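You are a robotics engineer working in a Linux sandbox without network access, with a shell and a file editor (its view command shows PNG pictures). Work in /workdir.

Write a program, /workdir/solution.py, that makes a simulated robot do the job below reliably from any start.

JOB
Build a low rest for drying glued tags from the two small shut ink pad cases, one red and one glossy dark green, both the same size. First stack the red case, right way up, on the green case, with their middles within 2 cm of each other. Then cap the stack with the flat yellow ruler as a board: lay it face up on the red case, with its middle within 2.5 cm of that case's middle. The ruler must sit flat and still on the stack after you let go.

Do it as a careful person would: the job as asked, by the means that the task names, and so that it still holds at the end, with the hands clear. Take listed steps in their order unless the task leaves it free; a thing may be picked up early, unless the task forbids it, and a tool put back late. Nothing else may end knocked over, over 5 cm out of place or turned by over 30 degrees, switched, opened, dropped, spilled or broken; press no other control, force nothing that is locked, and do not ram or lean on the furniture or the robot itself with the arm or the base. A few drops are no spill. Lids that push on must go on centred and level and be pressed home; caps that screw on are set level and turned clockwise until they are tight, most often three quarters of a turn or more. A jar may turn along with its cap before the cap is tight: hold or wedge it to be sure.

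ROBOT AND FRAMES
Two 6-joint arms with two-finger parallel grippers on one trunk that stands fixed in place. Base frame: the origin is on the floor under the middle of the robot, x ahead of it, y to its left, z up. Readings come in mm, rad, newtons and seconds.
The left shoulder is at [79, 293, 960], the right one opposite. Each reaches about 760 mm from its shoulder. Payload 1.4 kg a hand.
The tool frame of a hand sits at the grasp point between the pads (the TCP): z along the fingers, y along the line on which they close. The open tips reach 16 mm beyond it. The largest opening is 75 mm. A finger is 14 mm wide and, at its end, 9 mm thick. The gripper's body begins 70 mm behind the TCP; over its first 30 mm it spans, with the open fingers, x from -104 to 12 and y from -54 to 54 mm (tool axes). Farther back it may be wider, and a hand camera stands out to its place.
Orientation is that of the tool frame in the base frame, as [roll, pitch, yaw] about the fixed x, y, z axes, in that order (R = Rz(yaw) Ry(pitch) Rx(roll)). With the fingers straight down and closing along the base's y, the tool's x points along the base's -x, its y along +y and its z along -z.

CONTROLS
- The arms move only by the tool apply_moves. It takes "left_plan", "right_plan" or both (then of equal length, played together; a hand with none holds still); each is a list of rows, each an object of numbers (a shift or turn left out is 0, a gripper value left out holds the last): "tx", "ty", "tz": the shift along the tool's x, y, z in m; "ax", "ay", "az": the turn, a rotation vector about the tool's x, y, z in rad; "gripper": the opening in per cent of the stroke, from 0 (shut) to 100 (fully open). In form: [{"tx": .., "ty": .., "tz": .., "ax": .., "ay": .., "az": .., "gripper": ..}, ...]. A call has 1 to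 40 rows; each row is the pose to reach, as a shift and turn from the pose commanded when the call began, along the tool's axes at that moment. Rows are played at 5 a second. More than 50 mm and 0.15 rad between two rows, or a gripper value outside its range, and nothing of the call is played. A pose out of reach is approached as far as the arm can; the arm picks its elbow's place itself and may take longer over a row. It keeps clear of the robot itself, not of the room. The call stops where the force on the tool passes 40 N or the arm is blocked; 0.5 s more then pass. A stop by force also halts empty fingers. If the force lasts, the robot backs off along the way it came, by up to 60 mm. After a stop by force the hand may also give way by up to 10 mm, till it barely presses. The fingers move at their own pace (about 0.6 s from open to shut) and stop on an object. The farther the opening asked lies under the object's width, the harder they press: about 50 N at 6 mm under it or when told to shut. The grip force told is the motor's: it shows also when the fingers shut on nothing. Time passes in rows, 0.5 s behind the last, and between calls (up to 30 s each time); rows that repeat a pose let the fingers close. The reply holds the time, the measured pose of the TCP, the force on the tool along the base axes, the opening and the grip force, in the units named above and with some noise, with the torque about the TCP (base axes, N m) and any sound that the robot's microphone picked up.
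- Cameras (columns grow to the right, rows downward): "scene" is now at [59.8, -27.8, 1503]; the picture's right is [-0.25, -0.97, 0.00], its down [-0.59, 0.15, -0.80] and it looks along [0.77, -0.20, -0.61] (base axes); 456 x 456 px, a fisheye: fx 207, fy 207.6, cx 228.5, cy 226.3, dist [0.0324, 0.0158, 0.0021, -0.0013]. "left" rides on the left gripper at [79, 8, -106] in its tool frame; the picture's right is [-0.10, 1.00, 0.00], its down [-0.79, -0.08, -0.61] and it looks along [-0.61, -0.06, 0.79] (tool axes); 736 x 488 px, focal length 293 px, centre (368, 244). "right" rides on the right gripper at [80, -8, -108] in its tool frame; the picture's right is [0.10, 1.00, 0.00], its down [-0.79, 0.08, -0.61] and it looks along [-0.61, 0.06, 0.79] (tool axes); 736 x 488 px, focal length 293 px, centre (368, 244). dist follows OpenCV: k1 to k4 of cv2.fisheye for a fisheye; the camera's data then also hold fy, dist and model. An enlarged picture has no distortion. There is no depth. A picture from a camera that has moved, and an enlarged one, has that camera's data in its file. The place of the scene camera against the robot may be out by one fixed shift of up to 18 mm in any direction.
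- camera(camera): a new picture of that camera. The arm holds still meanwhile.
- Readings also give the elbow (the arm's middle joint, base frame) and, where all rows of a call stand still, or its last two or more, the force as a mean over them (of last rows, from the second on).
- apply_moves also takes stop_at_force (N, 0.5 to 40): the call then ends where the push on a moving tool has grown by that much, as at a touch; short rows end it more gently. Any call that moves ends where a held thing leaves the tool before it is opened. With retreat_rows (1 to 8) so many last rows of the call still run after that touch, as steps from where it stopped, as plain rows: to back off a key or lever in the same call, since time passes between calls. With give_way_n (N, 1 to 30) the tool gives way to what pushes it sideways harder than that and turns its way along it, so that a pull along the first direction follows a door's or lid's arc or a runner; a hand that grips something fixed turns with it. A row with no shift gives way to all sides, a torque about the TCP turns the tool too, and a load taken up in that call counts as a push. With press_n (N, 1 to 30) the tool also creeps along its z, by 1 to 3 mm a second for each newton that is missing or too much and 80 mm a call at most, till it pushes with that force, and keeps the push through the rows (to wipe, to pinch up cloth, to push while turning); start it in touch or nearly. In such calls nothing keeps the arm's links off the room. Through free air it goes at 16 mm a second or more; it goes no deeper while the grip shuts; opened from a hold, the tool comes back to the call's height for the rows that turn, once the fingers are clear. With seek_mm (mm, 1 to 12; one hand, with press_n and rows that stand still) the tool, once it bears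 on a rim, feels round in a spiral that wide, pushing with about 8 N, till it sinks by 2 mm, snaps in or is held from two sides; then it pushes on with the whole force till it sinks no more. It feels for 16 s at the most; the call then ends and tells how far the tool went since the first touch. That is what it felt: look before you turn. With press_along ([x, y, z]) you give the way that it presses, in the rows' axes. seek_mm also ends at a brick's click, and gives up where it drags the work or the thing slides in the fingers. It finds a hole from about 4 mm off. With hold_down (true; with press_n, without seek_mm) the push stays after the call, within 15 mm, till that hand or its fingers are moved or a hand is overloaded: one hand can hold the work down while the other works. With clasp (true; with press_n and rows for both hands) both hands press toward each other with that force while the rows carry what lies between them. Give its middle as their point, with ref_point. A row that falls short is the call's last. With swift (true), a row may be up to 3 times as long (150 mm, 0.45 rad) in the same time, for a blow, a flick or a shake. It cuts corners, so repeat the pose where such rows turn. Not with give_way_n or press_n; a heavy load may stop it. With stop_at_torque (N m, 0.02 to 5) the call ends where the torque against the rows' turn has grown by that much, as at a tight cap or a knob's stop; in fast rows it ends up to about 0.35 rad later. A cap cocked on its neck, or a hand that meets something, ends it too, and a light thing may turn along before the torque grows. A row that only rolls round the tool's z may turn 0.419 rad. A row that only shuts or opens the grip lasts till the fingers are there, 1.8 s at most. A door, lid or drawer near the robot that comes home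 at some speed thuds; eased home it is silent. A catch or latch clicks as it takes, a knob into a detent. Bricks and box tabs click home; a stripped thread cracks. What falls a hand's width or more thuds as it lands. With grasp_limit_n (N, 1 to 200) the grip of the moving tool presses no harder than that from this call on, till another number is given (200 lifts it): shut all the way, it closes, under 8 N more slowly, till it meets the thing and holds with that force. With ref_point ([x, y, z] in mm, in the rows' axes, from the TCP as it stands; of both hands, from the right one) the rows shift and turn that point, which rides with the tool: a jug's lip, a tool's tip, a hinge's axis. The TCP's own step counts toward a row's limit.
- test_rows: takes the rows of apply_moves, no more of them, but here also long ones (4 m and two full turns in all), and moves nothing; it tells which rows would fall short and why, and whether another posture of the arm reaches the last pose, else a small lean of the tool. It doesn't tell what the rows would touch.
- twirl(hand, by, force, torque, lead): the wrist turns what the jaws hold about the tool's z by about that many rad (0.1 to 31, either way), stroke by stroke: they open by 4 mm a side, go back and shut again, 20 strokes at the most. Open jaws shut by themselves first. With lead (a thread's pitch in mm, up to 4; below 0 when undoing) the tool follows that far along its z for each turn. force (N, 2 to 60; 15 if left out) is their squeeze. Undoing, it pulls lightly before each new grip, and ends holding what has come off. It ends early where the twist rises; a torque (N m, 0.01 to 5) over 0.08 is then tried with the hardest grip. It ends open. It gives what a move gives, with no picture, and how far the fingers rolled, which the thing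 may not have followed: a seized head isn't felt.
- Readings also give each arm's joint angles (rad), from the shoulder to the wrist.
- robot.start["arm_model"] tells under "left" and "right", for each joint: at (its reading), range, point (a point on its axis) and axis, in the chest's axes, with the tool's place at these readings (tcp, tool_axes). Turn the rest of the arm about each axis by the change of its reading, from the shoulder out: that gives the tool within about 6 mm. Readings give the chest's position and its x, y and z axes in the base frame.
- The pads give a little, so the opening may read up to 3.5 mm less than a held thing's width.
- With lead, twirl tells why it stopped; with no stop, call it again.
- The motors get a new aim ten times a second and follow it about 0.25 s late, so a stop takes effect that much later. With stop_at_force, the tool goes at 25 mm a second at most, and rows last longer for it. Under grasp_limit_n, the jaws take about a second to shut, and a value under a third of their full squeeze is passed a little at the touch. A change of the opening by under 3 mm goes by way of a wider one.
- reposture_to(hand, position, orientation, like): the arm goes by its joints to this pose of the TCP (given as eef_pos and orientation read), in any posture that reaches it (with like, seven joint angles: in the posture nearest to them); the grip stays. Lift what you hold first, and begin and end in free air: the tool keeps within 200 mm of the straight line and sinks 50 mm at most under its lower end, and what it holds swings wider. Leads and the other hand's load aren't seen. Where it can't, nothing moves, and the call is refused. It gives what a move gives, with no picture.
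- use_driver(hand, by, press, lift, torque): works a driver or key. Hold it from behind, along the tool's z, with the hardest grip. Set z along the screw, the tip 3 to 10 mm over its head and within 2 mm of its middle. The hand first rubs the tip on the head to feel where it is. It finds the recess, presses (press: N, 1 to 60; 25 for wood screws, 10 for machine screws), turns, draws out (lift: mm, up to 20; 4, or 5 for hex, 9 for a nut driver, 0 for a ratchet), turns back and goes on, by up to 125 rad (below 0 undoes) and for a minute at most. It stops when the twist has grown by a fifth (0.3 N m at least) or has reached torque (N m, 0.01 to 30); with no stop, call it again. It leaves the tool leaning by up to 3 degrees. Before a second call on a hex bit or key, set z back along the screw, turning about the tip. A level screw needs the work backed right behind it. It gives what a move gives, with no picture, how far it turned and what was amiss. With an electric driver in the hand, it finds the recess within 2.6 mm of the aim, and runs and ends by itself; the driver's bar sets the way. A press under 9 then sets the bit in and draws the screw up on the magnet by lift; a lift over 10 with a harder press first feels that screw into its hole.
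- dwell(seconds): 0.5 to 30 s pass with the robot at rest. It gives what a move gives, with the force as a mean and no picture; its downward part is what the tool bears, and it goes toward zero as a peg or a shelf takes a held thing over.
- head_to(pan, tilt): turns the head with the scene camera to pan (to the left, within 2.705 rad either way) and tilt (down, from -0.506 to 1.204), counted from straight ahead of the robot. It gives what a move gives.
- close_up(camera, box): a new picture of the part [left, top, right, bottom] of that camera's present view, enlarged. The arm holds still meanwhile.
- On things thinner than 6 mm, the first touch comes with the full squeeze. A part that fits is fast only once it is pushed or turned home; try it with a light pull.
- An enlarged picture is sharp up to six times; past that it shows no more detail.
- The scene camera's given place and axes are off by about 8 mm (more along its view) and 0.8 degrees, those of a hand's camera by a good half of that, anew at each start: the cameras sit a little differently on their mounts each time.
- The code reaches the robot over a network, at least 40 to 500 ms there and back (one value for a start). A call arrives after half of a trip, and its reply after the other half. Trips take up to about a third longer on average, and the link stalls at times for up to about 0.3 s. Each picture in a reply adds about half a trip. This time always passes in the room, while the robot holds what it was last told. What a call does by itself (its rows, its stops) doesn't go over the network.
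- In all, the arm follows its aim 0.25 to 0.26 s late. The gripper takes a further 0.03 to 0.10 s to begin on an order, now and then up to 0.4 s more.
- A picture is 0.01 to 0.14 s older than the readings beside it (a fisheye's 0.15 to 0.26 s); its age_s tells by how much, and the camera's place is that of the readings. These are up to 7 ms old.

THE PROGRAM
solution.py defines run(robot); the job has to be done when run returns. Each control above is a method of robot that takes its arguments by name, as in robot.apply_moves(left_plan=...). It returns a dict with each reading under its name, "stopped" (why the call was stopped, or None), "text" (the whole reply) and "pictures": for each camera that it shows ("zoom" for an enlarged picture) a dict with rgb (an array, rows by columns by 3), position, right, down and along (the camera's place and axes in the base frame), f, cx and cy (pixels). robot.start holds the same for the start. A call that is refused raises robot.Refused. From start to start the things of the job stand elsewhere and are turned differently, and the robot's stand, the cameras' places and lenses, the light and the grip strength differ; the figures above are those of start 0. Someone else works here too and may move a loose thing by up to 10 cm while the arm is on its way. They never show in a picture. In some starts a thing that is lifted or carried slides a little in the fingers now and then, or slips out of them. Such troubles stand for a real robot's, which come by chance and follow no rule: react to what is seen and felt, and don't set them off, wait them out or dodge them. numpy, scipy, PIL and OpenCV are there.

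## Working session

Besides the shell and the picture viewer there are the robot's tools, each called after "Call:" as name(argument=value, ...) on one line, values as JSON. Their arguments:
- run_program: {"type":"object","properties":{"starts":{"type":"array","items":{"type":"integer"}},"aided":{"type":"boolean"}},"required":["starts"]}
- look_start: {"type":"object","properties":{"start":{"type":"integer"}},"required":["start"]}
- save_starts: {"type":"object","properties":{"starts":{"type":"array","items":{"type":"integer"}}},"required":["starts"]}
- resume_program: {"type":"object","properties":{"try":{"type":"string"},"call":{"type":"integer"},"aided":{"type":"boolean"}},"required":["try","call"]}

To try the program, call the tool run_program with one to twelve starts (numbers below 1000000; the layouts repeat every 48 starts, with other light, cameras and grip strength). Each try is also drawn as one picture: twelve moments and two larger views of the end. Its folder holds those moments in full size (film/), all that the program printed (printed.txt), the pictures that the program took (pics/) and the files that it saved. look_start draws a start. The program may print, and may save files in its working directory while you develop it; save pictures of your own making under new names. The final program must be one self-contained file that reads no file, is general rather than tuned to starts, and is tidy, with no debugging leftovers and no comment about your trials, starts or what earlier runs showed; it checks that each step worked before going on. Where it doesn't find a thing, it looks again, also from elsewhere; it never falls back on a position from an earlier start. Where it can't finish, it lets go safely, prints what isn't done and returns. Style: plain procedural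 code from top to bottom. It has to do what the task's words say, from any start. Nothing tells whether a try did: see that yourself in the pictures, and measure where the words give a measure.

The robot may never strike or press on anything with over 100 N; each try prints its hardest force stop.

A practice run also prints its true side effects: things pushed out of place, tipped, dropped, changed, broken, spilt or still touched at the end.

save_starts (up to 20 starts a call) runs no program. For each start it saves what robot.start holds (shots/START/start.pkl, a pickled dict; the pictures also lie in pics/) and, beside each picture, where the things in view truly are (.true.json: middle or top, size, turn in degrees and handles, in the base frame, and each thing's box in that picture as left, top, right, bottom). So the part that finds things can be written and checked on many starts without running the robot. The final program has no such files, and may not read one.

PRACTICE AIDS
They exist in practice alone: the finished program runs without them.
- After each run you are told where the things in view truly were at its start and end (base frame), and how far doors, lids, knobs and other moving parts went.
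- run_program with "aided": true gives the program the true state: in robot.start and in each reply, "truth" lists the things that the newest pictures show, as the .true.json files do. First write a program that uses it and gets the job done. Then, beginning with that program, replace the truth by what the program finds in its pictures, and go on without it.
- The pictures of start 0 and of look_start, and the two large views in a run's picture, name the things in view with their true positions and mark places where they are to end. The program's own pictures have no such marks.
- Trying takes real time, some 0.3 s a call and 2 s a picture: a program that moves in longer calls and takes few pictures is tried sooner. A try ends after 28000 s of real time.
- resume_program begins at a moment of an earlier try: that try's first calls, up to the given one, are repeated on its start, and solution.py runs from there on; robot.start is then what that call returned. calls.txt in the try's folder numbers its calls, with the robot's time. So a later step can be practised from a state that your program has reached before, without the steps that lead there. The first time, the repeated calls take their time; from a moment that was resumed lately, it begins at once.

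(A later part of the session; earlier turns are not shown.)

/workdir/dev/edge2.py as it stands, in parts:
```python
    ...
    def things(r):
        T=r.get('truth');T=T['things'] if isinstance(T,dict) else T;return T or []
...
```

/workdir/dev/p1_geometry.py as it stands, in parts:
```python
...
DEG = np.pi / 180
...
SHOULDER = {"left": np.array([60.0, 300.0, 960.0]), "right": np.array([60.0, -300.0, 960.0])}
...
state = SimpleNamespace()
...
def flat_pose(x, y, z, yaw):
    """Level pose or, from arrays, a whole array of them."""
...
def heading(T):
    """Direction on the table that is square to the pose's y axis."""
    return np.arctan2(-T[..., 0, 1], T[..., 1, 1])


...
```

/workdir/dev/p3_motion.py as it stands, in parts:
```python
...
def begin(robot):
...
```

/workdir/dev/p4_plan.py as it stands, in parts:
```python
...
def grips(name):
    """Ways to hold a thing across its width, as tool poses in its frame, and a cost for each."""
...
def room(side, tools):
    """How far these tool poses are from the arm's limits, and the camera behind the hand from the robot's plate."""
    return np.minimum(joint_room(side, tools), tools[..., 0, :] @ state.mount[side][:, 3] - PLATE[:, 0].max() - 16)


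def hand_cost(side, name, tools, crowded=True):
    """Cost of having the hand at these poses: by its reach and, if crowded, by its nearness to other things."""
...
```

View /workdir/runs/027_start36/film.png

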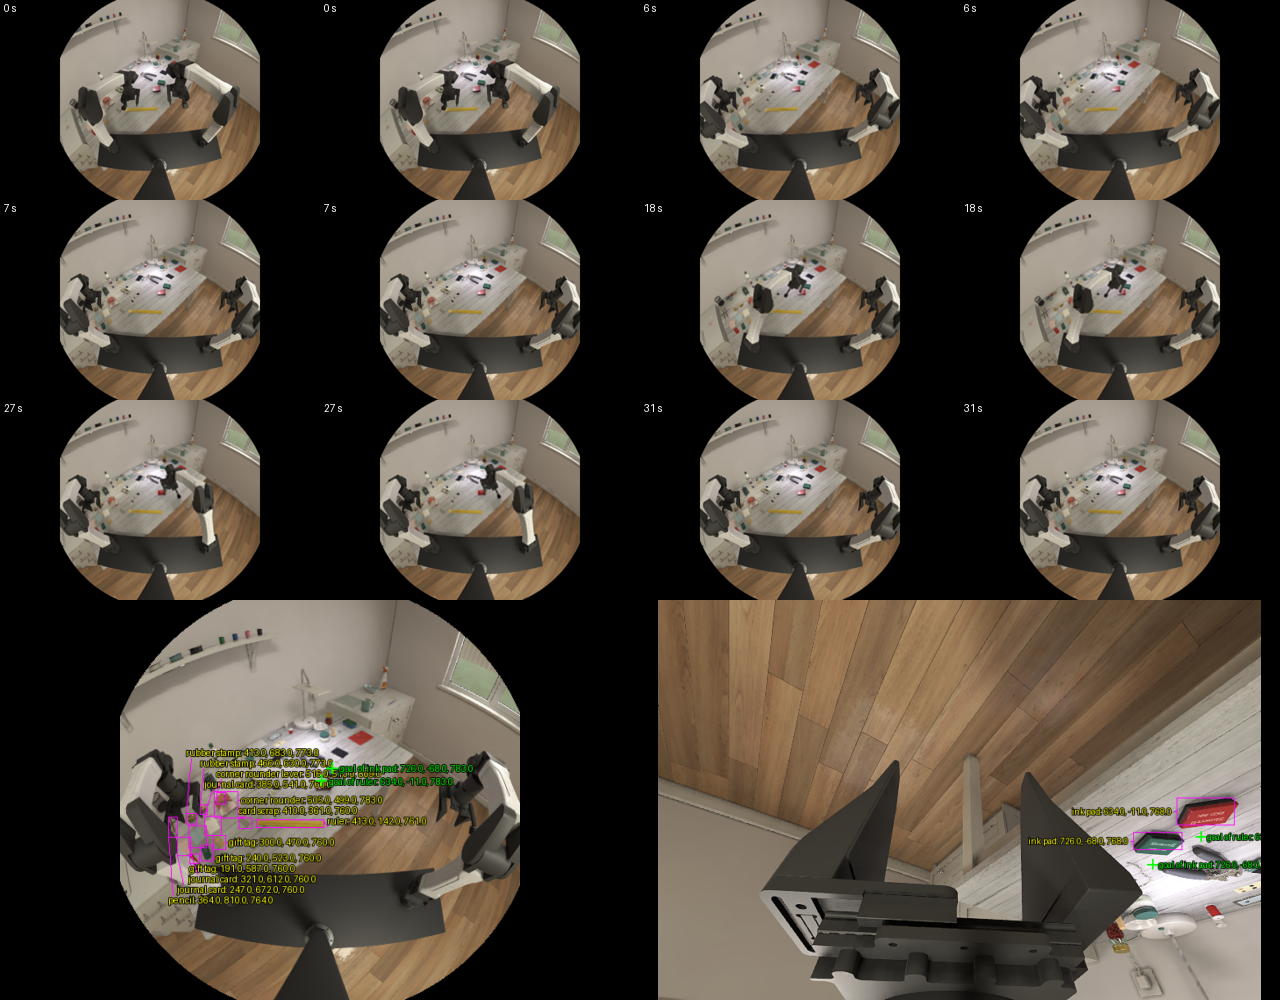

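```bash
cd /workdir/dev; cat > rc.py <<'E'
import numpy as np
def note(*a):pass
exec(''.join(open(f).read() for f in('p1_geometry.py','p2_vision.py','p3_motion.py','p4_plan.py','p5_job.py')))
import pickle,glob
np.set_printoptions(suppress=True,linewidth=200,precision=1)
L=pickle.load(open(glob.glob('../runs/026_start223')[0]+'/log.pkl','rb'))
class R: start=L[0][2]
begin(R)
if __name__=='__main__':
    state.things={'red':flat_pose(634,-11,760,-86*DEG),'green':flat_pose(726,-68,760,73*DEG),'ruler':flat_pose(413,142,760,89*DEG)}
    tools,c=grips('red')
    for side in SHOULDER:
        for skew in (0,-10,10,-20,20,-30,30):
            t=state.things['red']@flat_pose(0,0,0,skew*DEG)@tools;r=room(side,t);h=hand_cost(side,'red',t);k=r.argmax()
            print(side,skew,'room %.1f'%r[k],'tilt %.0f'%(np.arccos(-t[k,2,2])/DEG),'head %.0f'%(heading(t[k])/DEG),'best cost %.1f'%(h+c).min())
E
python rc.py; cut -c1-150 ../runs/027_start36/calls.txt | tail -16
```

```text
left 0 room -24.8 tilt 50 head -86 best cost inf
left -10 room -62.2 tilt 50 head -96 best cost inf
left 10 room 7.9 tilt 50 head -76 best cost 4.7
left -20 room -97.4 tilt 50 head -106 best cost inf
left 20 room 35.0 tilt 50 head -66 best cost 1.7
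left -30 room -118.3 tilt 10 head 64 best cost inf
left 30 room 55.9 tilt 50 head -56 best cost 1.2
right 0 room -51.5 tilt 50 head 94 best cost inf
right -10 room -14.1 tilt 50 head 84 best cost inf
right 10 room -86.7 tilt 50 head 104 best cost inf
right -20 room 18.6 tilt 50 head 74 best cost 2.8
right 20 room -107.9 tilt 10 head -66 best cost inf
right -30 room 45.6 tilt 50 head 64 best cost 1.3
right 30 room -101.8 tilt 20 head 124 best cost inf
1 2.7 s apply_moves
2 5.4 s apply_moves
3 6.6 s head_to
4 6.8 s camera
5 7.1 s close_up
6 7.5 s close_up
7 8.2 s close_up
8 9.9 s close_up
9 17.7 s apply_moves
10 17.8 s camera
11 22.7 s apply_moves
12 26.5 s apply_moves
13 26.7 s camera
14 31.4 s apply_moves
```

```bash
cd /workdir/dev; ls; wc -l p*.py; cat p4_plan.py
```

```text
acc.py
ba.pkl
ba.py
ba2.py
base.py
ch.py
dbg.py
e1.py
e2.py
e3.py
e4.py
e5.py
e6.py
e7.py
e8.py
e9.py
edge.py
edge2.py
ef.py
em.py
ends.py
face.py
far.py
fe.py
feas.py
fin.py
final.py
fit_005_start0.pkl
fit_005_start12.pkl
fm.pkl
fm.py
fm2.py
fr.py
hr.py
ims.pkl
kin.py
last.py
lay.pkl
look.py
low.py
mk.sh
moves.py
mv.py
n.sh
ov.py
p1_geometry.py
p2_old.py
p2_old.txt
p2_vision.py
p3_motion.py
p4_plan.py
p5_job.py
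pl.py
rc.py
reach.py
reg.py
replay.py
s.sh
show.py
sub.py
t.py
t1.py
tb.py
two.sh
v1.py
vp.py
wrap.py
   196 p1_geometry.py
   600 p2_old.py
   614 p2_vision.py
   209 p3_motion.py
   167 p4_plan.py
   301 p5_job.py
    31 pl.py
  2118 total

# ---------------------------------------------------------------- planning

def grips(name):
    """Ways to hold a thing across its width, as tool poses in its frame, and a cost for each."""
    flip, back, tilt = grid([0, np.pi], np.linspace(-0.6, 1.4, 11) * GRIP_RANGE[name],
                            DEG * np.array([-20, -10, 0, 10, 20, 28, 35, 40, 44, 47, 50]))
    height = TIP_CLEARANCE[name] + TIP_REACH * np.cos(tilt) + TIP_HALF_WIDTH * np.abs(np.sin(tilt))
    poses = flat_pose(0, 0, 0, flip) @ hand_pose(TIP_REACH * -np.sin(tilt) - back, 0, height, 0, tilt)
    return poses, (back / GRIP_RANGE[name]) ** 2 + (tilt / (50 * DEG)) ** 4 + np.maximum(-tilt, 0)


def penalty(margin, scale):
    return np.where(margin > 2, 4 * np.exp(-np.maximum(margin, 0) / scale), np.inf)


def distance_to(name, T, points):
    length, width, height = SIZE[name]
    local = carry_points(np.linalg.inv(T), points) - height / 2 * UP
    return np.linalg.norm(np.maximum(np.abs(local) - np.array([length, width, height]) / 2, 0), axis=-1)


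def room(side, tools):
    """How far these tool poses are from the arm's limits, and the camera behind the hand from the robot's plate."""
    return np.minimum(joint_room(side, tools), tools[..., 0, :] @ state.mount[side][:, 3] - PLATE[:, 0].max() - 16)


def hand_cost(side, name, tools, crowded=True):
    """Cost of having the hand at these poses: by its reach and, if crowded, by its nearness to other things."""
    cost = penalty(room(side, tools), 10.0)
    if crowded:
        fingers = [np.c_[finger_points(FINGER_BALLS[:, :3], OPENING[name], sign), FINGER_BALLS[:, 3]]
                   for sign in (-1, 1)]
        balls, reached = np.vstack([BODY_BALLS] + fingers), np.isfinite(cost)
        points = carry_points(tools[reached], balls[:, :3])
        cost[reached] += penalty((points[..., 2] - TABLE - balls[:, 3])[:, :len(BODY_BALLS)].min(-1) + 2, 2.0)
        for other, T in state.things.items():
            if other != name:
                underneath = name in state.things and state.things[name][2, 3] > T[2, 3] + SIZE[other][2] / 3
                clearance = (distance_to(other, T, points) - balls[:, 3]).min(-1)
                cost[reached] += penalty(clearance + 2 + 6 * underneath, 5.0)
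    return cost


def goals_on(side, support):
    """Poses for a thing on top of the support, and their costs: it may stop a little short of the middle."""
    T = state.things[support]
    short, yaw = grid([0, 4, 8, 12], np.arange(0, np.pi, 5 * DEG))
    towards = SHOULDER[side] - T[:3, 3]
    x, y = T[:2, 3, None] + short * towards[:2, None] / np.linalg.norm(towards[:2])
    yaw = np.r_[yaw, yaw + np.pi] + heading(T)
    return flat_pose(np.tile(x, 2), np.tile(y, 2), T[2, 3] + SIZE[support][2], yaw), np.tile(short / 6, 2) ** 2


def footprints(name, poses):
    """Points of the table under a thing at these poses and a little round it."""
    length, width, _ = SIZE[name]
    points = carry_points(poses, top_points(name) * [1 + 40 / length, 1 + 70 / width, 0])
    points[..., 2] = TABLE
    return points


def clutter_at(points):
    """Share of each set of points that was not bare table when the head camera last looked."""
    view = state.wide
    return 1 - sample(view.bare, project(view, camera_pose(view, state.error["scene"]), points)).mean(1)


def from_edge(poses):
    """How far the table under these poses is from its edge, past which the head camera saw a wide stretch of floor."""
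    view, points = state.wide, poses[:, :3, 3] * [1, 1, 0] + TABLE * UP
    eye = camera_pose(view, state.error["scene"])
    floor = cv2.morphologyEx(np.uint8(1 - view.bare), cv2.MORPH_OPEN, np.ones((51, 51), np.uint8))
    pixels = sample(cv2.distanceTransform(1 - floor, cv2.DIST_L2, 5), project(view, eye, points)[None])[0]
    return pixels * np.linalg.norm(points - eye[:3, 3], axis=1) / view.f


def free_spots(name):
    """Poses in which to lay a thing on the table, and their costs."""
    x, y, yaw = grid(np.arange(380, 621, 40), np.arange(-160, 201, 40), np.arange(0, 2 * np.pi, 15 * DEG))
    spots = flat_pose(x, y, TABLE, yaw)
    costs = 20 * clutter_at(footprints(name, spots))
    if state.held and state.held.origin[2, 3] < TABLE + 1:
        spots, costs = np.r_[spots, [state.held.origin]], np.r_[costs, 0]
    points = footprints(name, spots)
    for other, T in state.things.items():
        if other != name:
            costs = costs + penalty(distance_to(other, T, points).min(1), 5.0)
    best = np.argsort(costs)[:800]
    return spots[best], costs[best]


def choose(name, support, sides):
    """The cheapest next carry of a thing: straight to its support, or to a spot on the table for a new grip.

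    With no support the thing is only laid aside.
    """
    tools, grip_costs = grips(name)
    now = hand(state.held.side) @ state.held.T if state.held else state.things[name]

    def cheapest(side, goals, goal_costs, final):
        if state.held:
            options, costs = np.linalg.inv([state.held.T, state.held.taken]), np.array([0, 6])
        else:
            options, costs = tools, grip_costs + hand_cost(side, name, now @ tools)
        swing = np.abs(wrap(heading(goals) - heading(now)))
        ending = hand_cost(side, name, goals[:, None] @ options, crowded=not final)
        total = costs + (goal_costs + 0.2 * swing)[:, None] + ending
        goal, grip = np.unravel_index(total.argmin(), total.shape)
        return SimpleNamespace(side=side, grip=options[grip], goal=goals[goal], final=final, cost=total.min())

    def onward(side, spots):
        goals, goal_costs = goals_on(side, support)
        ending = (goal_costs[:, None] + hand_cost(side, name, goals[:, None] @ tools, crowded=False)).min(0)
        return (grip_costs + ending + hand_cost(side, name, spots[:, None] @ tools)).min(1)

    plans = [cheapest(side, *goals_on(side, support), True) for side in sides if support]
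    if all(plan.cost > DETOUR_COST for plan in plans):
        spots, costs = free_spots(name)
        if support:
            costs = costs + DETOUR_COST + np.minimum(*(onward(side, spots) for side in SHOULDER))
        elif state.held:
            costs = costs + gap_between(spots, now) / 30
        plans += [cheapest(side, spots, costs, False) for side in sides]
    return min(plans, key=lambda plan: plan.cost)


def handover():
    """The cheapest way to turn the held ruler over: tilt it, and let the other hand pinch it and tilt it on."""
    giver, taker = state.held.side, OTHER[state.held.side]
    spots, spot_costs = free_spots("ruler")
    giving, plans = np.linalg.inv(state.held.T), []
    for sign, along, lean, flip in zip(*grid([-1, 1], giving[0, 3] + [-95, 95], [-0.4, 0, 0.4], [0, np.pi])):
        pinch = pose((along, 5 * sign, 0), (sign * np.pi / 2, 0, 0))
        taking = pinch @ pose(rotvec=(0, lean, 0)) @ pose(rotvec=flip * UP)
        rulers = [spots @ pose(height * UP, (sign * roll * DEG, 0, 0))
                  for height, roll in ((50, 45), (55, 90), (30, 130))]
        give, takes = rulers[0] @ giving, [ruler @ taking for ruler in rulers]
        apart = (wrist_axes(giver, give)[0] - wrist_axes(taker, takes[0])[0])[:, 1] * np.sign(SHOULDER[giver][1])
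        costs = (spot_costs + abs(lean) + penalty(145 - abs(along), 20.0) + penalty(apart - 130, 30.0)
                 + hand_cost(giver, "ruler", give) + sum(hand_cost(taker, "ruler", tools) for tools in takes))
        best = costs.argmin()
        plans.append(SimpleNamespace(give=give[best], takes=[tools[best] for tools in takes], cost=costs[best]))
    return min(plans, key=lambda plan: plan.cost)


def viewpoint(side, name, near, lowest, margin):
    """A tool pose at least lowest above near, and close to it, from which the hand's camera sees the thing well.

    If it can be, margin pixels round the thing are in sight too.
    """
    ahead, aside, up = grid(np.arange(-180, 61, 20), np.arange(-150, 151, 25), lowest + np.arange(0, 91, 30))
    shifts = np.c_[ahead, aside, up] @ flat_pose(0, 0, 0, heading(near))[:3, :3].T
    poses = flat_pose(*shifts.T, 0) @ near
    lens, eye = state.lens[side], state.mount[side]
    clear = past_gripper(lens, state.reply[side + "_gripper_width"] if state.held else OPENING.get(name, STROKE))
    if state.held:
        clear = cover(lens, eye, [carry_points(state.held.T, corners(state.held.name))], clear)
    clear = cv2.blur(clear, (2 * margin + 1,) * 2, borderType=cv2.BORDER_CONSTANT)
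    seen_as = np.linalg.inv(poses) @ state.things[name]
    shown = sum(sample(clear, project(lens, eye, carry_points(seen_as, points))).mean(1)
                for points in (corners(name), top_points(name))) / 2
    cost = np.linalg.norm(shifts, axis=1) / 100 - 8 * shown + np.minimum(penalty(room(side, poses), 5.0), 50)
    if state.held:
        carried = poses @ state.held.T
        cost += 2 * clutter_at(footprints(state.held.name, carried)) + 6 * np.exp(-from_edge(carried) / 50)
    return poses[cost.argmin()]
```

```bash
cd /workdir/dev; cat p5_job.py
```

```text
# ---------------------------------------------------------------- the job

def holding():
    """Tells whether the held thing is still in the fingers."""
    held = state.held
    if held and abs(state.reply[held.side + "_gripper_width"] - SIZE[held.name][1] + 1) > 5:
        note('LOST', state.reply[held.side + "_gripper_width"])
        state.held = None
    return state.held is not None


def look_at(side, name, near, lowest):
    """Bring the hand's camera to a view of a thing from above the tool pose near, and locate it."""
    opening = None if state.held else OPENING.get(name, STROKE) if state.calibrated[side] else STROKE
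    for extra, margin in ((0, 20 if state.sighted[side] else 60), (50, 70)):
        if not move(side, viewpoint(side, name, near, lowest + extra, margin), opening=opening):
            return False
        view = hand_view(side)
        if holding():
            check_hold(view)
        if locate(view, name):
            return True
    return False


def sight(side, name):
    """First look with an arm: steep and from high up, because its readings may still be far out."""
    place = state.things[name][:3, 3]
    out = place - SHOULDER[side]
    near = hand_pose(*place, np.arctan2(out[1], out[0]), np.interp(np.linalg.norm(out[:2]), [450, 700], [0.1, 0.5]))
    state.sighted[side] = look_at(side, name, near, 140)
    return state.sighted[side]


def reach_for(plan, name):
    """Bring the open fingers down round a thing, watching that it stays put; tells whether they are there."""
    side, before = plan.side, state.things[name]
    up = before[:3, 2]

    def grasp(height=0.0):
        return pose(height * up) @ state.things[name] @ plan.grip

    def unmoved():
        return locate(hand_view(side), name, [state.things[name]]) and alike(before, state.things[name], 14, 6 * DEG)

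    if not (move(side, raised(grasp(30), 30), grasp(30), step=20.0, opening=OPENING[name]) and unmoved()):
        return False
    on_table = before[2, 3] < TABLE + 1
    if not move(side, grasp(14), step=10.0):
        return False
    borne = lower(side, grasp(), -up, 0.0 if name == "red" else 8.0 if on_table else 4.0)
    there = unmoved()
    if there and name == "ruler":  # its ends are out of the hand's sight
        view = close_view(name, state.things[name])
        there = not runs_on(view, camera_pose(view, state.error["scene"]), state.things[name], view.clear, 14)
    left = miss(side, grasp())[0]
    note('down', borne, there, left, grasp()[:3, :3].T @ left)
    return there and abs(left @ grasp()[:3, 1]) < 8 and -left @ up < 5 and (borne or name == "red" or not on_table)


def grip(side, name):
    """Shut the fingers on a thing and lift it; tells whether it came along."""
    origin = state.things.pop(name)
    T = np.linalg.inv(hand(side)) @ origin
    T = turn_about(T[:3, 3], np.cross(T[:3, 1], [0, np.sign(T[1, 1]), 0])) @ T  # the pads square and centre it
    T[1, 3] = 0
    state.held = SimpleNamespace(side=side, name=name, origin=origin, T=T, taken=T)
    state.grips += 1
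    set_opening(side, 0, rows=7)
    note('width', state.reply[side + "_gripper_width"])
    if holding():
        check_hold(hand_view(side))
        state.held.taken = state.held.T
        rise(side, LIFT[name])
    if holding():
        check_hold(hand_view(side))
        return True
    set_opening(side, OPENING[name])
    rise(side, 55)
    return False


def take(side, name, support):
    """Pick a thing up in the way that best suits laying it on the support; tells whether it is held."""
    if not state.sighted[side] and not sight(side, name):
        return False
    for _ in range(4):
        plan = choose(name, support, [side])
        expected = state.things[name] @ plan.grip
        if plan.cost == np.inf or not look_at(side, name, expected, 70):
            return False
        plan = choose(name, support, [side])
        note('plan', describe(plan))
        if plan.cost == np.inf:
            return False
        if alike(expected, state.things[name] @ plan.grip, 25, 15 * DEG):
            if reach_for(plan, name):
                return grip(side, name)
            rise(side, 55)
    return False


def plan_carry(support):
    """Where the held thing goes next: to its support or a spot on the table, and failing these straight down.

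    A case that has sunk in the fingers can swing open and hang by its lid, so it is laid down for a new grip.
    """
    held = state.held
    loose = held.name == "red" and held.sunk > 6 and state.grips < 5
    if loose: note('NOTE loose', held.sunk)
    plan = choose(held.name, None if loose else support, [held.side])
    if plan.cost == np.inf:
        plan = choose(held.name, None, [held.side])
    if plan.cost == np.inf:
        plan.goal, plan.grip = resting(held.name, hand(held.side) @ held.T), np.linalg.inv(held.taken)
    note('plan', describe(plan))
    return plan


def set_down(plan, support):
    """Lower the held thing onto its goal, watching that the support stays put; tells whether it is there."""
    side, name = plan.side, state.held.name

    def tool(height):
        return raised(plan.goal, height) @ plan.grip

    above = np.clip(-miss(side, tool(0))[0][2], 35, LIFT[name])
    if not (move(side, tool(above), tool(18), step=20.0) and holding()):
        return False
    view = hand_view(side)
    if check_hold(view):
        measured = np.linalg.inv(state.held.T)
        if hand_cost(side, name, (plan.goal @ measured)[None], crowded=not plan.final) < np.inf:
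            plan.grip = measured
    if plan.final:
        before = state.things[support]
        locate(view, support)
        if not alike(before, state.things[support], 25, 10 * DEG):
            return False
        plan.goal = pose(state.things[support][:3, 3] - before[:3, 3]) @ plan.goal
    if plan.final and name == "ruler":  # only the head sees how far along it is held
        held = state.held
        T, sign = hand(side) @ held.T, -np.sign(held.T[0, 0])
        view = close_view(name, T)
        slid = pose((sign * far_end(view, camera_pose(view, state.error["scene"]), T, sign), 0, 0))
        held.T, held.taken, plan.grip = held.T @ slid, held.taken @ slid, np.linalg.inv(slid) @ plan.grip
    borne = lower(side, tool(0), -UP, 8.0 if name == "red" else 0.0)
    left = miss(side, tool(0))[0]
    note('down', borne, left)
    return not plan.final or name == "ruler" or borne and left[2] > -10


def let_go():
    """Open the fingers, draw the hand back and see where the thing lies."""
    side, name = state.held.side, state.held.name
    relax(side)
    check_hold(hand_view(side))
    state.things[name], state.held = resting(name, hand(side) @ state.held.T), None
    set_opening(side, SIZE[name][1] + 6, rows=3)
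    set_opening(side, OPENING[name], rows=4)
    rise(side, 60)
    locate(hand_view(side), name)


def put(support):
    """Carry the held thing to its support and let go of it; if that can't be done, lay it on the table."""
    side = state.held.side
    for target in (support, support, support, None, None):
        plan = plan_carry(target)
        if plan.final:
            found = look_at(side, support, plan.goal @ plan.grip, 45 if support == "green" else 35)
            if not holding():
                return
            ready = found and (support == "green" or state.things[support][2, 3] > TABLE + 10)
            plan = plan_carry(support if ready else None)
        if set_down(plan, support):
            break
        if holding():
            rise(side, 30)
        if not holding():
            return
    if holding():
        let_go()


def turn_over():
    """Turn the held ruler over by passing it to the other hand; it stays held if that can't be done."""
    giver, taker = state.held.side, OTHER[state.held.side]
    plan = handover()
    note('NOTE handover', plan.cost, plan.give[:3, 3], plan.takes[0][:3, 3])
    if plan.cost == np.inf or not (move(giver, raised(plan.give, 35), plan.give, step=20.0) and holding()):
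        return
    takes = [pose(-miss(giver, plan.give)[0]) @ plan.takes[0]] + plan.takes[1:]
    before = takes[0] @ pose((0, 0, -70))
    if not (move(taker, raised(before, 80), before, opening=OPENING["ruler"]) and move(taker, takes[0], step=12.0)):
        park(taker)
        return
    push_aim(taker, *miss(taker, takes[0]))
    set_opening(taker, 0, rows=7)
    set_opening(giver, OPENING["ruler"])
    state.held = None
    move(giver, hand(giver) @ pose((0, 0, -70)), step=15.0)
    park(giver)
    move(taker, *takes[1:], step=20.0)
    set_opening(taker, 25)
    move(taker, hand(taker) @ pose((0, 0, -70)), step=10.0)


def unseen():
    return [name for name in SIZE if name not in state.seen]


def survey():
    """Find all things: with the head camera, and what that doesn't show with those of the hands."""
    state.seen = set()
    for side in SHOULDER:
        park(side)
    for pan in (0.0, 0.5, -0.5):
        if unseen():
            turn_head(pan, 0.95)
            view = head_view([560 * np.cos(pan), 560 * np.sin(pan), TABLE], 85)
            if not pan:
                state.wide = view
            for name in 2 * list(SIZE)[::-1]:
                if name in unseen() and name in state.things:
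                    locate(close_view(name, state.things[name]), name)
                if name in unseen():
                    find_anywhere(view, name)
    for side, sign in (("right", -1), ("left", 1)):
        for x, y, tilt in ((530, 130, 0.5), (380, 130, 0.1), (500, 330, 0.5)):
            if unseen():
                move(side, hand_pose(x, sign * y, TABLE + 190, np.arctan2(sign * (y - 300), x), tilt), opening=STROKE)
                view = hand_view(side)
                for name in unseen():
                    if not (name in state.things and locate(view, name)):
                        find_anywhere(view, name)
        park(side)
    if unseen() == ["green"] and "green" in state.things and lies_on("red", "green", 30):
        state.seen.add("green")  # it is hidden under the red case


def lies_on(name, support, within):
    T, base = state.things[name], state.things[support]
    return is_level(T) and abs(T[2, 3] - base[2, 3] - SIZE[support][2]) < 3 and gap_between(T, base) < within


def next_step():
    """The thing to move next and its support, or None when the job is done."""
    if not lies_on("red", "green", 16):
        return ("ruler", None) if state.things["ruler"][2, 3] > TABLE + 1 else ("red", "green")
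    if not state.face_up:
        return "ruler", None
    return None if lies_on("ruler", "red", 18) else ("ruler", "red")


def build():
    """Look and carry in turn until the rest stands; gives what is amiss, or None."""
    for turn in range(ROUNDS + 1):
        survey()
        note('SURVEY', unseen(), 'gaps', [round(float(gap_between(state.things[a], state.things[b])), 1) for a, b in (('red', 'green'), ('ruler', 'red')) if len(state.things) == 3])
        if unseen():
            return "could not find " + " and ".join(TITLE[name] for name in unseen())
        step = next_step()
        if step is None:
            return None
        name, support = step
        plan = choose(name, support, SHOULDER)
        if plan.cost == np.inf:  # an arm's reach is known well only once it has looked for itself
            for side in SHOULDER:
                sight(side, name)
                park(side)
            plan = choose(name, support, SHOULDER)
        note('plan', describe(plan))
        if plan.cost == np.inf or turn == ROUNDS:
            return f"could not lay {TITLE[name]} on {TITLE.get(support, 'the table')}"
        turning = name == "ruler" and not state.face_up
        if turning:
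            sight(OTHER[plan.side], name)
            park(OTHER[plan.side])
        if take(plan.side, name, support) and turning:
            turn_over()
        if holding():
            put(support)


def run(robot):
    begin(robot)
    try:
        trouble = build()
    except robot.Refused as refusal:
        trouble = f"a call was refused ({refusal})"
        if holding():
            put(None)
    if trouble is None:
        print("The red case lies on the green one, and the ruler on top.")
    elif {"red", "green"} <= set(state.things) and lies_on("red", "green", 16):
        print(f"The cases are stacked, but the ruler is not in place on them: {trouble}.")
    else:
        print(f"The cases are not stacked and the ruler is not in place: {trouble}.")
```

```bash
cd /workdir/dev; cat p1_geometry.py p3_motion.py; cat rc.py
```

```text
"""Stack the red ink pad case on the green one, then cap the stack with the ruler.

The program works in rounds. The head camera finds the three things, the next carry is chosen from
how they lie, and a hand makes it under its own camera. It ends when a survey shows the rest standing.

Lengths are in mm and angles in rad. A pose is a 4 x 4 matrix in the base frame. A thing's
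frame lies in the middle of its underside, with x along its length.
"""
from types import SimpleNamespace

import cv2
import numpy as np
from scipy.optimize import linprog
from scipy.spatial.transform import Rotation

DEG = np.pi / 180
UP = np.array([0.0, 0.0, 1.0])

# The workplace.
TABLE = 760.0
SIZE = {"green": (78.0, 56.0, 20.0), "red": (78.0, 56.0, 20.0), "ruler": (312.0, 34.0, 3.0)}
TITLE = {"green": "the green case", "red": "the red case", "ruler": "the ruler"}
BELOW = {"green": (), "red": ("green",), "ruler": ("green", "red")}  # what a thing can lie on
LID_RIM = 11.0  # height at which a case's dark base ends and its coloured lid begins

# The robot.
SHOULDER = {"left": np.array([60.0, 300.0, 960.0]), "right": np.array([60.0, -300.0, 960.0])}
OTHER = {"left": "right", "right": "left"}
SHOULDER_OUT, UPPER_ARM, FOREARM, ELBOW_BEND, WRIST_LINK = 20.0, 264.0, 252.3, 0.2403, 74.0
WRIST_IN_TOOL = np.array([-44.0, 0.0, -166.4])
PLATE = np.array([[x, y, 855] for x in (-150, 172) for y in (-400, 400)], float)  # what the arms stand on
STROKE = 75.0
# Finger geometry in tool axes, with y counted outward from the pad.
FINGER_EDGES = np.array([  # two ends of a visible edge, and the way into the finger
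    [[6.1, 0.2, 12.1], [-2.1, 0.0, 11.4], [0, 1, 0]],
    [[-6.6, -0.1, 8.3], [-25.4, 0.5, -13.0], [0, 1, 0]],
    [[7.5, 3.2, 9.5], [7.5, 7.3, -13.1], [0, -1, 0]],
    [[7.7, 8.3, -17.4], [7.7, 14.8, -32.9], [0, -1, 0]]])
FINGER_HULL = np.array([[7, 0, 12], [-3, 0, 12], [7, 3, 11], [8, 8, -15], [8, 31, -70],
                        [8, 0, -70], [-25, 0, -13], [-66, 0, -70]], float)
BODY_HULL = np.array([[x, y, z] for x in (-104, -18) for y in (-54, 54) for z in (-68, -100)], float)

TIP_REACH, TIP_HALF_WIDTH = 14.0, 6.0
# Balls (x, y, z, radius) that fill a finger, and the gripper's body with its camera.
FINGER_BALLS = np.array([[3, 4, 11, 4], [-3, 4, 11, 4], [2, 6, -8, 6], [-15, 6, -10, 6],
                         [-2, 10, -35, 10], [-33, 10, -35, 10]])
BODY_BALLS = np.array([[x, y, -84, 18] for x in (-88, -46, -4) for y in (-38, 0, 38)]
                      + [[80, y, -107, 16] for y in (-8, 8)])

# How things are taken.
OPENING = {"red": STROKE, "ruler": 50.0}
GRIP_RANGE = {"red": 22.0, "ruler": 60.0}  # how far from its middle a thing is still well held
TIP_CLEARANCE = {"red": 3.0, "ruler": 0.0}  # height of the fingertips over the thing's underside
LIFT = {"red": 40.0, "ruler": 70.0}
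DETOUR_COST = 3.0
ROUNDS = 16

# Expected errors: of the head camera's axes and place; of an arm's joint offsets and place, and their drift.
HEAD_SPREAD = np.array([0.7 * DEG, 0.7 * DEG, 0.7 * DEG, 10.0, 10.0, 14.0])
ARM_SPREAD = np.array([1.0 * DEG, 3.5 * DEG, 3.0 * DEG, 4.5 * DEG, 20.0, 20.0, 10.0])
ARM_DRIFT = np.array([0.2 * DEG, 0.5 * DEG, 0.5 * DEG, 0.5 * DEG, 2.5, 2.5, 2.5])

state = SimpleNamespace()


# ---------------------------------------------------------------- geometry

def pose(position=(0, 0, 0), rotvec=(0, 0, 0)):
    T = np.eye(4)
    T[:3, :3] = cv2.Rodrigues(np.array(rotvec, float))[0]
    T[:3, 3] = position
    return T


def flat_pose(x, y, z, yaw):
    """Level pose or, from arrays, a whole array of them."""
    x, y, z, yaw = np.broadcast_arrays(x, y, z, yaw)
    T = np.zeros(x.shape + (4, 4))
    T[..., 0, 0] = T[..., 1, 1] = np.cos(yaw)
    T[..., 1, 0], T[..., 0, 1] = np.sin(yaw), -np.sin(yaw)
    T[..., 2, 2] = T[..., 3, 3] = 1
    T[..., 0, 3], T[..., 1, 3], T[..., 2, 3] = x, y, z
    return T


def turn_about(point, rotvec):
    return pose(point, rotvec) @ pose(-point)


def raised(T, height):
    return pose(height * UP) @ T


def carry_points(T, points):
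    return points @ np.swapaxes(T[..., :3, :3], -1, -2) + T[..., None, :3, 3]


def rotvec_of(T):
    return Rotation.from_matrix(T[:3, :3]).as_rotvec()


def heading(T):
    """Direction on the table that is square to the pose's y axis."""
    return np.arctan2(-T[..., 0, 1], T[..., 1, 1])


def wrap(angle, period=2 * np.pi):
    return (angle + period / 2) % period - period / 2


def corners(name):
    length, width, height = SIZE[name]
    return np.array([[i * length / 2, j * width / 2, k * height] for i in (-1, 1) for j in (-1, 1) for k in (0, 1)])


def grid(*axes):
    return [values.ravel() for values in np.meshgrid(*axes)]


def gap_between(A, B):
    """Level distance between the origins of two poses."""
    return np.linalg.norm(A[..., :2, 3] - B[..., :2, 3], axis=-1)


def alike(A, B, distance, angle):
    return gap_between(A, B) < distance and np.linalg.norm(rotvec_of(np.linalg.inv(A) @ B)) < angle


def is_level(T):
    return T[2, 2] > np.cos(0.3 * DEG)


def resting(name, T):
    """The pose in which a thing lies at the place and heading of T: on the table, on another, or leaning on it."""
    length, width, _ = SIZE[name]
    level = flat_pose(*T[:2, 3], TABLE, heading(T))
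    x, y = grid(np.linspace(-length / 2, length / 2, int(length / 4)), np.linspace(-width / 2, width / 2, 9))
    points, floor = carry_points(level, np.c_[x, y, 0 * x]), np.zeros(len(x))
    for other in set(BELOW[name]) & set(state.things):
        local = carry_points(np.linalg.inv(state.things[other]), points)
        over = (np.abs(local[:, :2]) < np.array(SIZE[other][:2]) / 2 - 3).all(1)
        floor = np.maximum(floor, over * (SIZE[other][2] - local[:, 2]))
    if not floor.any():
        return level
    rise, roll, height = linprog([0, 0, 1], -np.c_[x, y, np.ones(len(x))], -floor, bounds=(None, None)).x
    return level @ pose(height * UP, [np.arctan(roll), -np.arctan(rise), 0])


# ---------------------------------------------------------------- arm model

def wrist_axes(side, T):
    """Wrist centre, outward direction of the arm, and the wrist's pitch and yaw axes."""
    centre = T[..., :3, :3] @ WRIST_IN_TOOL + T[..., :3, 3]
    out = (centre - SHOULDER[side]) * [1, 1, 0]
    out /= np.linalg.norm(out, axis=-1, keepdims=True)
    pitch_axis = np.cross(UP, out)
    yaw_axis = np.cross(pitch_axis, T[..., :3, 2])
    return centre, out, pitch_axis, yaw_axis / np.linalg.norm(yaw_axis, axis=-1, keepdims=True)


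def bend(side, T, angles):
    """The tool's pose after turning the shoulder's yaw and the three wrist joints by these angles."""
    centre, _, pitch_axis, yaw_axis = wrist_axes(side, T)
    hinge = centre - WRIST_LINK * np.cross(yaw_axis, pitch_axis)
    return (turn_about(SHOULDER[side], angles[0] * UP) @ turn_about(hinge, angles[1] * pitch_axis)
            @ turn_about(centre, angles[2] * yaw_axis) @ turn_about(centre, angles[3] * T[:3, 2]) @ T)


def true_pose(side, read, error):
    """Where the tool is when it reads so; error holds four joint offsets and a shift."""
    return pose(error[4:]) @ bend(side, read, error[:4])


def read_pose(side, true):
    error = state.error[side]
    return bend(side, pose(-error[4:]) @ true, -error[:4])


def joint_room(side, T, as_read=False):
    """How far these tool poses are from the arm's limits, in mm of reach; a degree counts as 1.5 mm."""
    error = 0 * state.error[side] if as_read else state.error[side]
    centre, out, pitch_axis, yaw_axis = wrist_axes(side, pose(-error[4:]) @ T)
    x_axis, z_axis = T[..., :3, 0], T[..., :3, 2]
    pitch = np.arctan2((z_axis * out).sum(-1), z_axis[..., 2]) % (2 * np.pi)
    yaw = np.arcsin(np.clip((z_axis * pitch_axis).sum(-1), -1, 1))
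    roll = np.arctan2((np.cross(yaw_axis, x_axis) * z_axis).sum(-1), (yaw_axis * x_axis).sum(-1))
    arm = centre - SHOULDER[side]
    ahead = (arm * out).sum(-1) - SHOULDER_OUT - WRIST_LINK * np.sin(pitch)
    above = arm[..., 2] - WRIST_LINK * np.cos(pitch)
    span = np.hypot(ahead, above)
    elbow = np.arccos(np.clip((span ** 2 - UPPER_ARM ** 2 - FOREARM ** 2) / (2 * UPPER_ARM * FOREARM), -1, 1))
    lift = np.arctan2(ahead, above) - np.arctan2(FOREARM * np.sin(elbow), UPPER_ARM + FOREARM * np.cos(elbow))
    angles = np.minimum.reduce([1.536 - abs(pitch - lift - elbow - ELBOW_BEND - error[1]),
                                1.35 - abs(yaw + error[2]), 2.059 - abs(roll - error[3])])
    return np.minimum.reduce([UPPER_ARM + FOREARM - span, ahead - 120, 1.5 * angles / DEG])


# ---------------------------------------------------------------- moving

def hand(side):
    """Best estimate of the tool's true pose."""
    return true_pose(side, tool_reading(side, state.reply), state.error[side])


def path(side, start, goal, step):
    """Poses from start to goal; the hand swings round the way that the wrist can follow."""
    arm = [np.arctan2(*(T[1::-1, 3] - SHOULDER[side][1::-1])) for T in (start, goal)]
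    swing = wrap(heading(goal) - arm[1]) - wrap(heading(start) - arm[0]) + arm[1] - arm[0]
    lean = rotvec_of(np.linalg.inv(start) @ pose(rotvec=-swing * UP) @ goal)
    shift = goal[:3, 3] - start[:3, 3]
    count = 1 + int(max(np.linalg.norm(shift) / step, (abs(swing) + np.linalg.norm(lean)) / (step / 300)))
    return [pose(t * shift) @ turn_about(start[:3, 3], t * swing * UP) @ start @ pose(rotvec=t * lean)
            for t in np.arange(1, count + 1) / count]


def within_reach(side, aim):
    """The commanded pose, drawn toward the shoulder if the arm would else fall short of it."""
    options = flat_pose(*np.outer(-wrist_axes(side, aim)[1], np.arange(60)), 0) @ aim
    return options[np.argmax(joint_room(side, options, as_read=True) > 0.3)]


def play(side, aims, opening=None):
    """Command the arm through these poses, given as it reads them; tells whether it ran to the end."""
    for first in range(0, len(aims), 20):
        rows, back = [], np.linalg.inv(state.aim[side])
        for aim in aims[first:first + 20]:
            step = back @ aim
            values = np.r_[step[:3, 3] / 1000, rotvec_of(step)].tolist()
            rows.append(dict(zip(("tx", "ty", "tz", "ax", "ay", "az"), values)))
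            if opening is not None:
                rows[-1]["gripper"] = float(np.clip(100 * opening / STROKE, 0, 100))
        try:
            state.reply = state.robot.apply_moves(**{side + "_plan": rows})
        except state.robot.Refused as refusal:
            print(f"A move was refused: {refusal}")
            return False
        if state.reply["stopped"] or "out of reach" in state.reply["text"]:
            note('AIM RESET', joint_room(side, aim, as_read=True), "out of reach" in state.reply["text"])
            state.aim[side] = tool_reading(side, state.reply)
            return False
        state.aim[side] = aim
    return True


def move(side, *goals, step=35.0, opening=None):
    """Move the tool through these true poses, unless the last is out of reach; tells whether it got there."""
    aims = [state.aim[side]]
    for goal in goals:
        for aim in path(side, aims[-1], within_reach(side, read_pose(side, goal)), step):
            aims += path(side, aims[-1], within_reach(side, aim), 44.0)
    return joint_room(side, aims[-1], as_read=True) > -15 and play(side, aims[1:] + aims[-1:], opening)


def miss(side, goal):
    """Shift and turn, in base axes, that the tool still has to make."""
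    now = hand(side)
    return goal[:3, 3] - now[:3, 3], rotvec_of(goal @ np.linalg.inv(now))


def push_aim(side, shift, turn=(0, 0, 0), step=12.0):
    """Shift and turn the commanded pose from where it is."""
    aim = state.aim[side]
    aims = path(side, aim, within_reach(side, pose(shift) @ turn_about(aim[:3, 3], turn) @ aim), step)
    return play(side, aims + aims[-1:])


def lower(side, goal, way, beyond):
    """Ease the tool along way to goal and up to beyond farther, but only until something bears it.

    Tells whether it was borne. That shows in the force or, where the arm is soft, in the aim running
    ahead of the tool by more than joint friction explains.
    """
    free_lag, free_force = 5.0, state.reply[side + "_contact_force"] @ way
    for _ in range(30):
        shift, turn = miss(side, goal)
        left = shift @ way + beyond
        if left < 1.2:
            return False
        before = tool_reading(side, state.reply)[:3, 3]
        if not push_aim(side, 0.6 * (shift - (shift @ way) * way) + np.clip(left / 2, 1.5, 3) * way, 0.6 * turn):
            return True
        now = tool_reading(side, state.reply)[:3, 3]
        lag = (state.aim[side][:3, 3] - now) @ way
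        note('  lower', miss(side, goal)[0], 'lag', lag, goal[:3, :3].T @ miss(side, goal)[1] / DEG, state.reply[side + '_contact_force'])
        if free_force - state.reply[side + "_contact_force"] @ way > 10:
            push_aim(side, -2.5 * way)
            return True
        if (now - before) @ way > 1.0:
            free_lag = max(lag, 3.0)
        elif lag > free_lag + (6.0 if shift @ way < 6 else 10.0):
            return True
    return False


def unload(side, angle):
    """Turn the aim up about the shoulder, whose friction holds the arm back most."""
    pitch_axis = wrist_axes(side, state.aim[side])[2]
    return play(side, [turn_about(SHOULDER[side], -angle * pitch_axis) @ state.aim[side]] * 2)


def relax(side):
    """Take the aim back to the height at which the tool is, so that it stops pressing."""
    now = tool_reading(side, state.reply)[:3, 3]
    return unload(side, (now[2] - state.aim[side][2, 3]) / np.linalg.norm((now - SHOULDER[side])[:2]))


def rise(side, height, way=UP):
    """Draw the tool back gently from where it is; tells whether that went through."""
    start = hand(side)
    if not (relax(side) and unload(side, 0.018) and push_aim(side, 14 * way, step=5.0)):
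        return False
    shift, turn = miss(side, pose(height * way) @ start)
    note('  rise', miss(side, start)[0], start[:3, :3].T @ turn / DEG)
    return push_aim(side, shift, turn, step=12.0)


def set_opening(side, opening, rows=5):
    play(side, [state.aim[side]] * rows, opening)
    return state.reply[side + "_gripper_width"]


def hand_pose(x, y, z, yaw, tilt):
    """Tool poses whose fingers close level and lean from straight down by tilt, pointing toward yaw."""
    tilt = np.asarray(tilt, float)
    lean = np.zeros(tilt.shape + (4, 4))
    lean[..., 0, 0] = lean[..., 2, 2] = -np.cos(tilt)
    lean[..., 0, 2], lean[..., 2, 0] = np.sin(tilt), -np.sin(tilt)
    lean[..., 1, 1] = lean[..., 3, 3] = 1
    return flat_pose(x, y, z, yaw) @ lean


def park(side):
    """Take the hand up and to its side, out of the head camera's view of the table."""
    now = hand(side)
    rest = hand_pose(290, np.sign(SHOULDER[side][1]) * 450, TABLE + 250, np.sign(SHOULDER[side][1]) * 0.3, 0.1)
    clear = now @ pose((0, 0, -max(TABLE + 130 - now[2, 3], 0) / max(-now[2, 2], 0.7)))
    if np.linalg.norm(rest[:3, 3] - now[:3, 3]) > 25:
        move(side, clear, rest, step=40.0, opening=None if state.held and state.held.side == side else STROKE)


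# ---------------------------------------------------------------- looking

def hand_view(side):
    view = make_view(side, state.robot.camera(camera=side)["pictures"][side])
    if not state.calibrated[side] and state.reply[side + "_gripper_width"] > STROKE - 5:
        state.calibrated[side] = calibrate_mount(view)
        view.clear = past_gripper(view, state.reply[side + "_gripper_width"])
    away = np.linalg.inv(state.last_view[side]) @ view.read
    change = min(0.1 + np.linalg.norm(away[:3, 3]) / 300 + np.linalg.norm(rotvec_of(away)), 1.0)
    state.covariance[side] = state.covariance[side] + change * np.diag(ARM_DRIFT ** 2)
    state.last_view[side] = view.read
    return view


def head_view(point, half):
    """An enlarged picture of the head camera round a point; half is half its width in the camera's pixels."""
    picture = state.head_picture
    x, y, z = (np.linalg.inv(lens_pose(picture)) @ np.r_[point, 1])[:3]
    angle = np.arctan2(np.hypot(x, y), z)
    angle *= np.polyval([*picture.get("dist", [])[::-1], 1], angle ** 2)
    pixel = [picture["cx"], picture["cy"]] + picture["f"] * angle * np.array([x, y]) / max(np.hypot(x, y), 1e-6)
    pixel = np.clip(pixel, half, np.array(picture["rgb"].shape[1::-1]) - half)
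    box = [int(value) for value in (*(pixel - half), *(pixel + half))]
    state.covariance["scene"] = state.covariance["scene"] + np.diag((0.1 * HEAD_SPREAD) ** 2)
    return make_view("scene", state.robot.close_up(camera="scene", box=box)["pictures"]["zoom"])


def turn_head(pan, tilt):
    state.reply = state.robot.head_to(pan=pan, tilt=tilt)
    state.head_picture = state.robot.camera(camera="scene")["pictures"]["scene"]


def close_view(name, T):
    return head_view(T[:3, 3], 48 if name == "ruler" else 38)


def find_anywhere(view, name):
    """Seek a thing in the whole of a view; the head camera checks each likely place close up."""
    eye = camera_pose(view, state.error[view.camera])
    found = [T for score, T in search(view, eye, name, view.clear) if score > 0.3]
    for _ in range(3):
        if found:
            here = [T for T in found if gap_between(T, found[0]) < 60]
            found = [T for T in found if gap_between(T, here[0]) >= 60]
            if locate(close_view(name, here[0]) if view.camera == "scene" else view, name, here[:4]):
                return True
    return False


def begin(robot):
    start = robot.start
    state.robot, state.reply, state.things, state.seen, state.held = robot, start, {}, set(), None
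    state.face_up, state.grips = True, 0
    state.aim = {side: tool_reading(side, start) for side in SHOULDER}
    state.last_view = dict(state.aim)
    state.given_mount = {side: np.linalg.inv(state.aim[side]) @ lens_pose(start["pictures"][side]) for side in SHOULDER}
    state.mount = dict(state.given_mount)
    state.lens = {side: SimpleNamespace(camera=side, f=picture["f"], shape=picture["rgb"].shape[:2],
                                        centre=np.array([picture["cx"], picture["cy"]]))
                  for side, picture in start["pictures"].items()}
    state.sighted = {side: False for side in SHOULDER}
    state.calibrated = {side: False for side in SHOULDER}
    state.error = {"scene": np.zeros(6), "left": np.zeros(7), "right": np.zeros(7)}
    state.covariance = {key: np.diag((HEAD_SPREAD if key == "scene" else ARM_SPREAD) ** 2) for key in state.error}

import numpy as np
def note(*a):pass
exec(''.join(open(f).read() for f in('p1_geometry.py','p2_vision.py','p3_motion.py','p4_plan.py','p5_job.py')))
import pickle,glob
np.set_printoptions(suppress=True,linewidth=200,precision=1)
L=pickle.load(open(glob.glob('../runs/026_start223')[0]+'/log.pkl','rb'))
class R: start=L[0][2]
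begin(R)
if __name__=='__main__':
    state.things={'red':flat_pose(634,-11,760,-86*DEG),'green':flat_pose(726,-68,760,73*DEG),'ruler':flat_pose(413,142,760,89*DEG)}
    tools,c=grips('red')
    for side in SHOULDER:
        for skew in (0,-10,10,-20,20,-30,30):
            t=state.things['red']@flat_pose(0,0,0,skew*DEG)@tools;r=room(side,t);h=hand_cost(side,'red',t);k=r.argmax()
            print(side,skew,'room %.1f'%r[k],'tilt %.0f'%(np.arccos(-t[k,2,2])/DEG),'head %.0f'%(heading(t[k])/DEG),'best cost %.1f'%(h+c).min())
```

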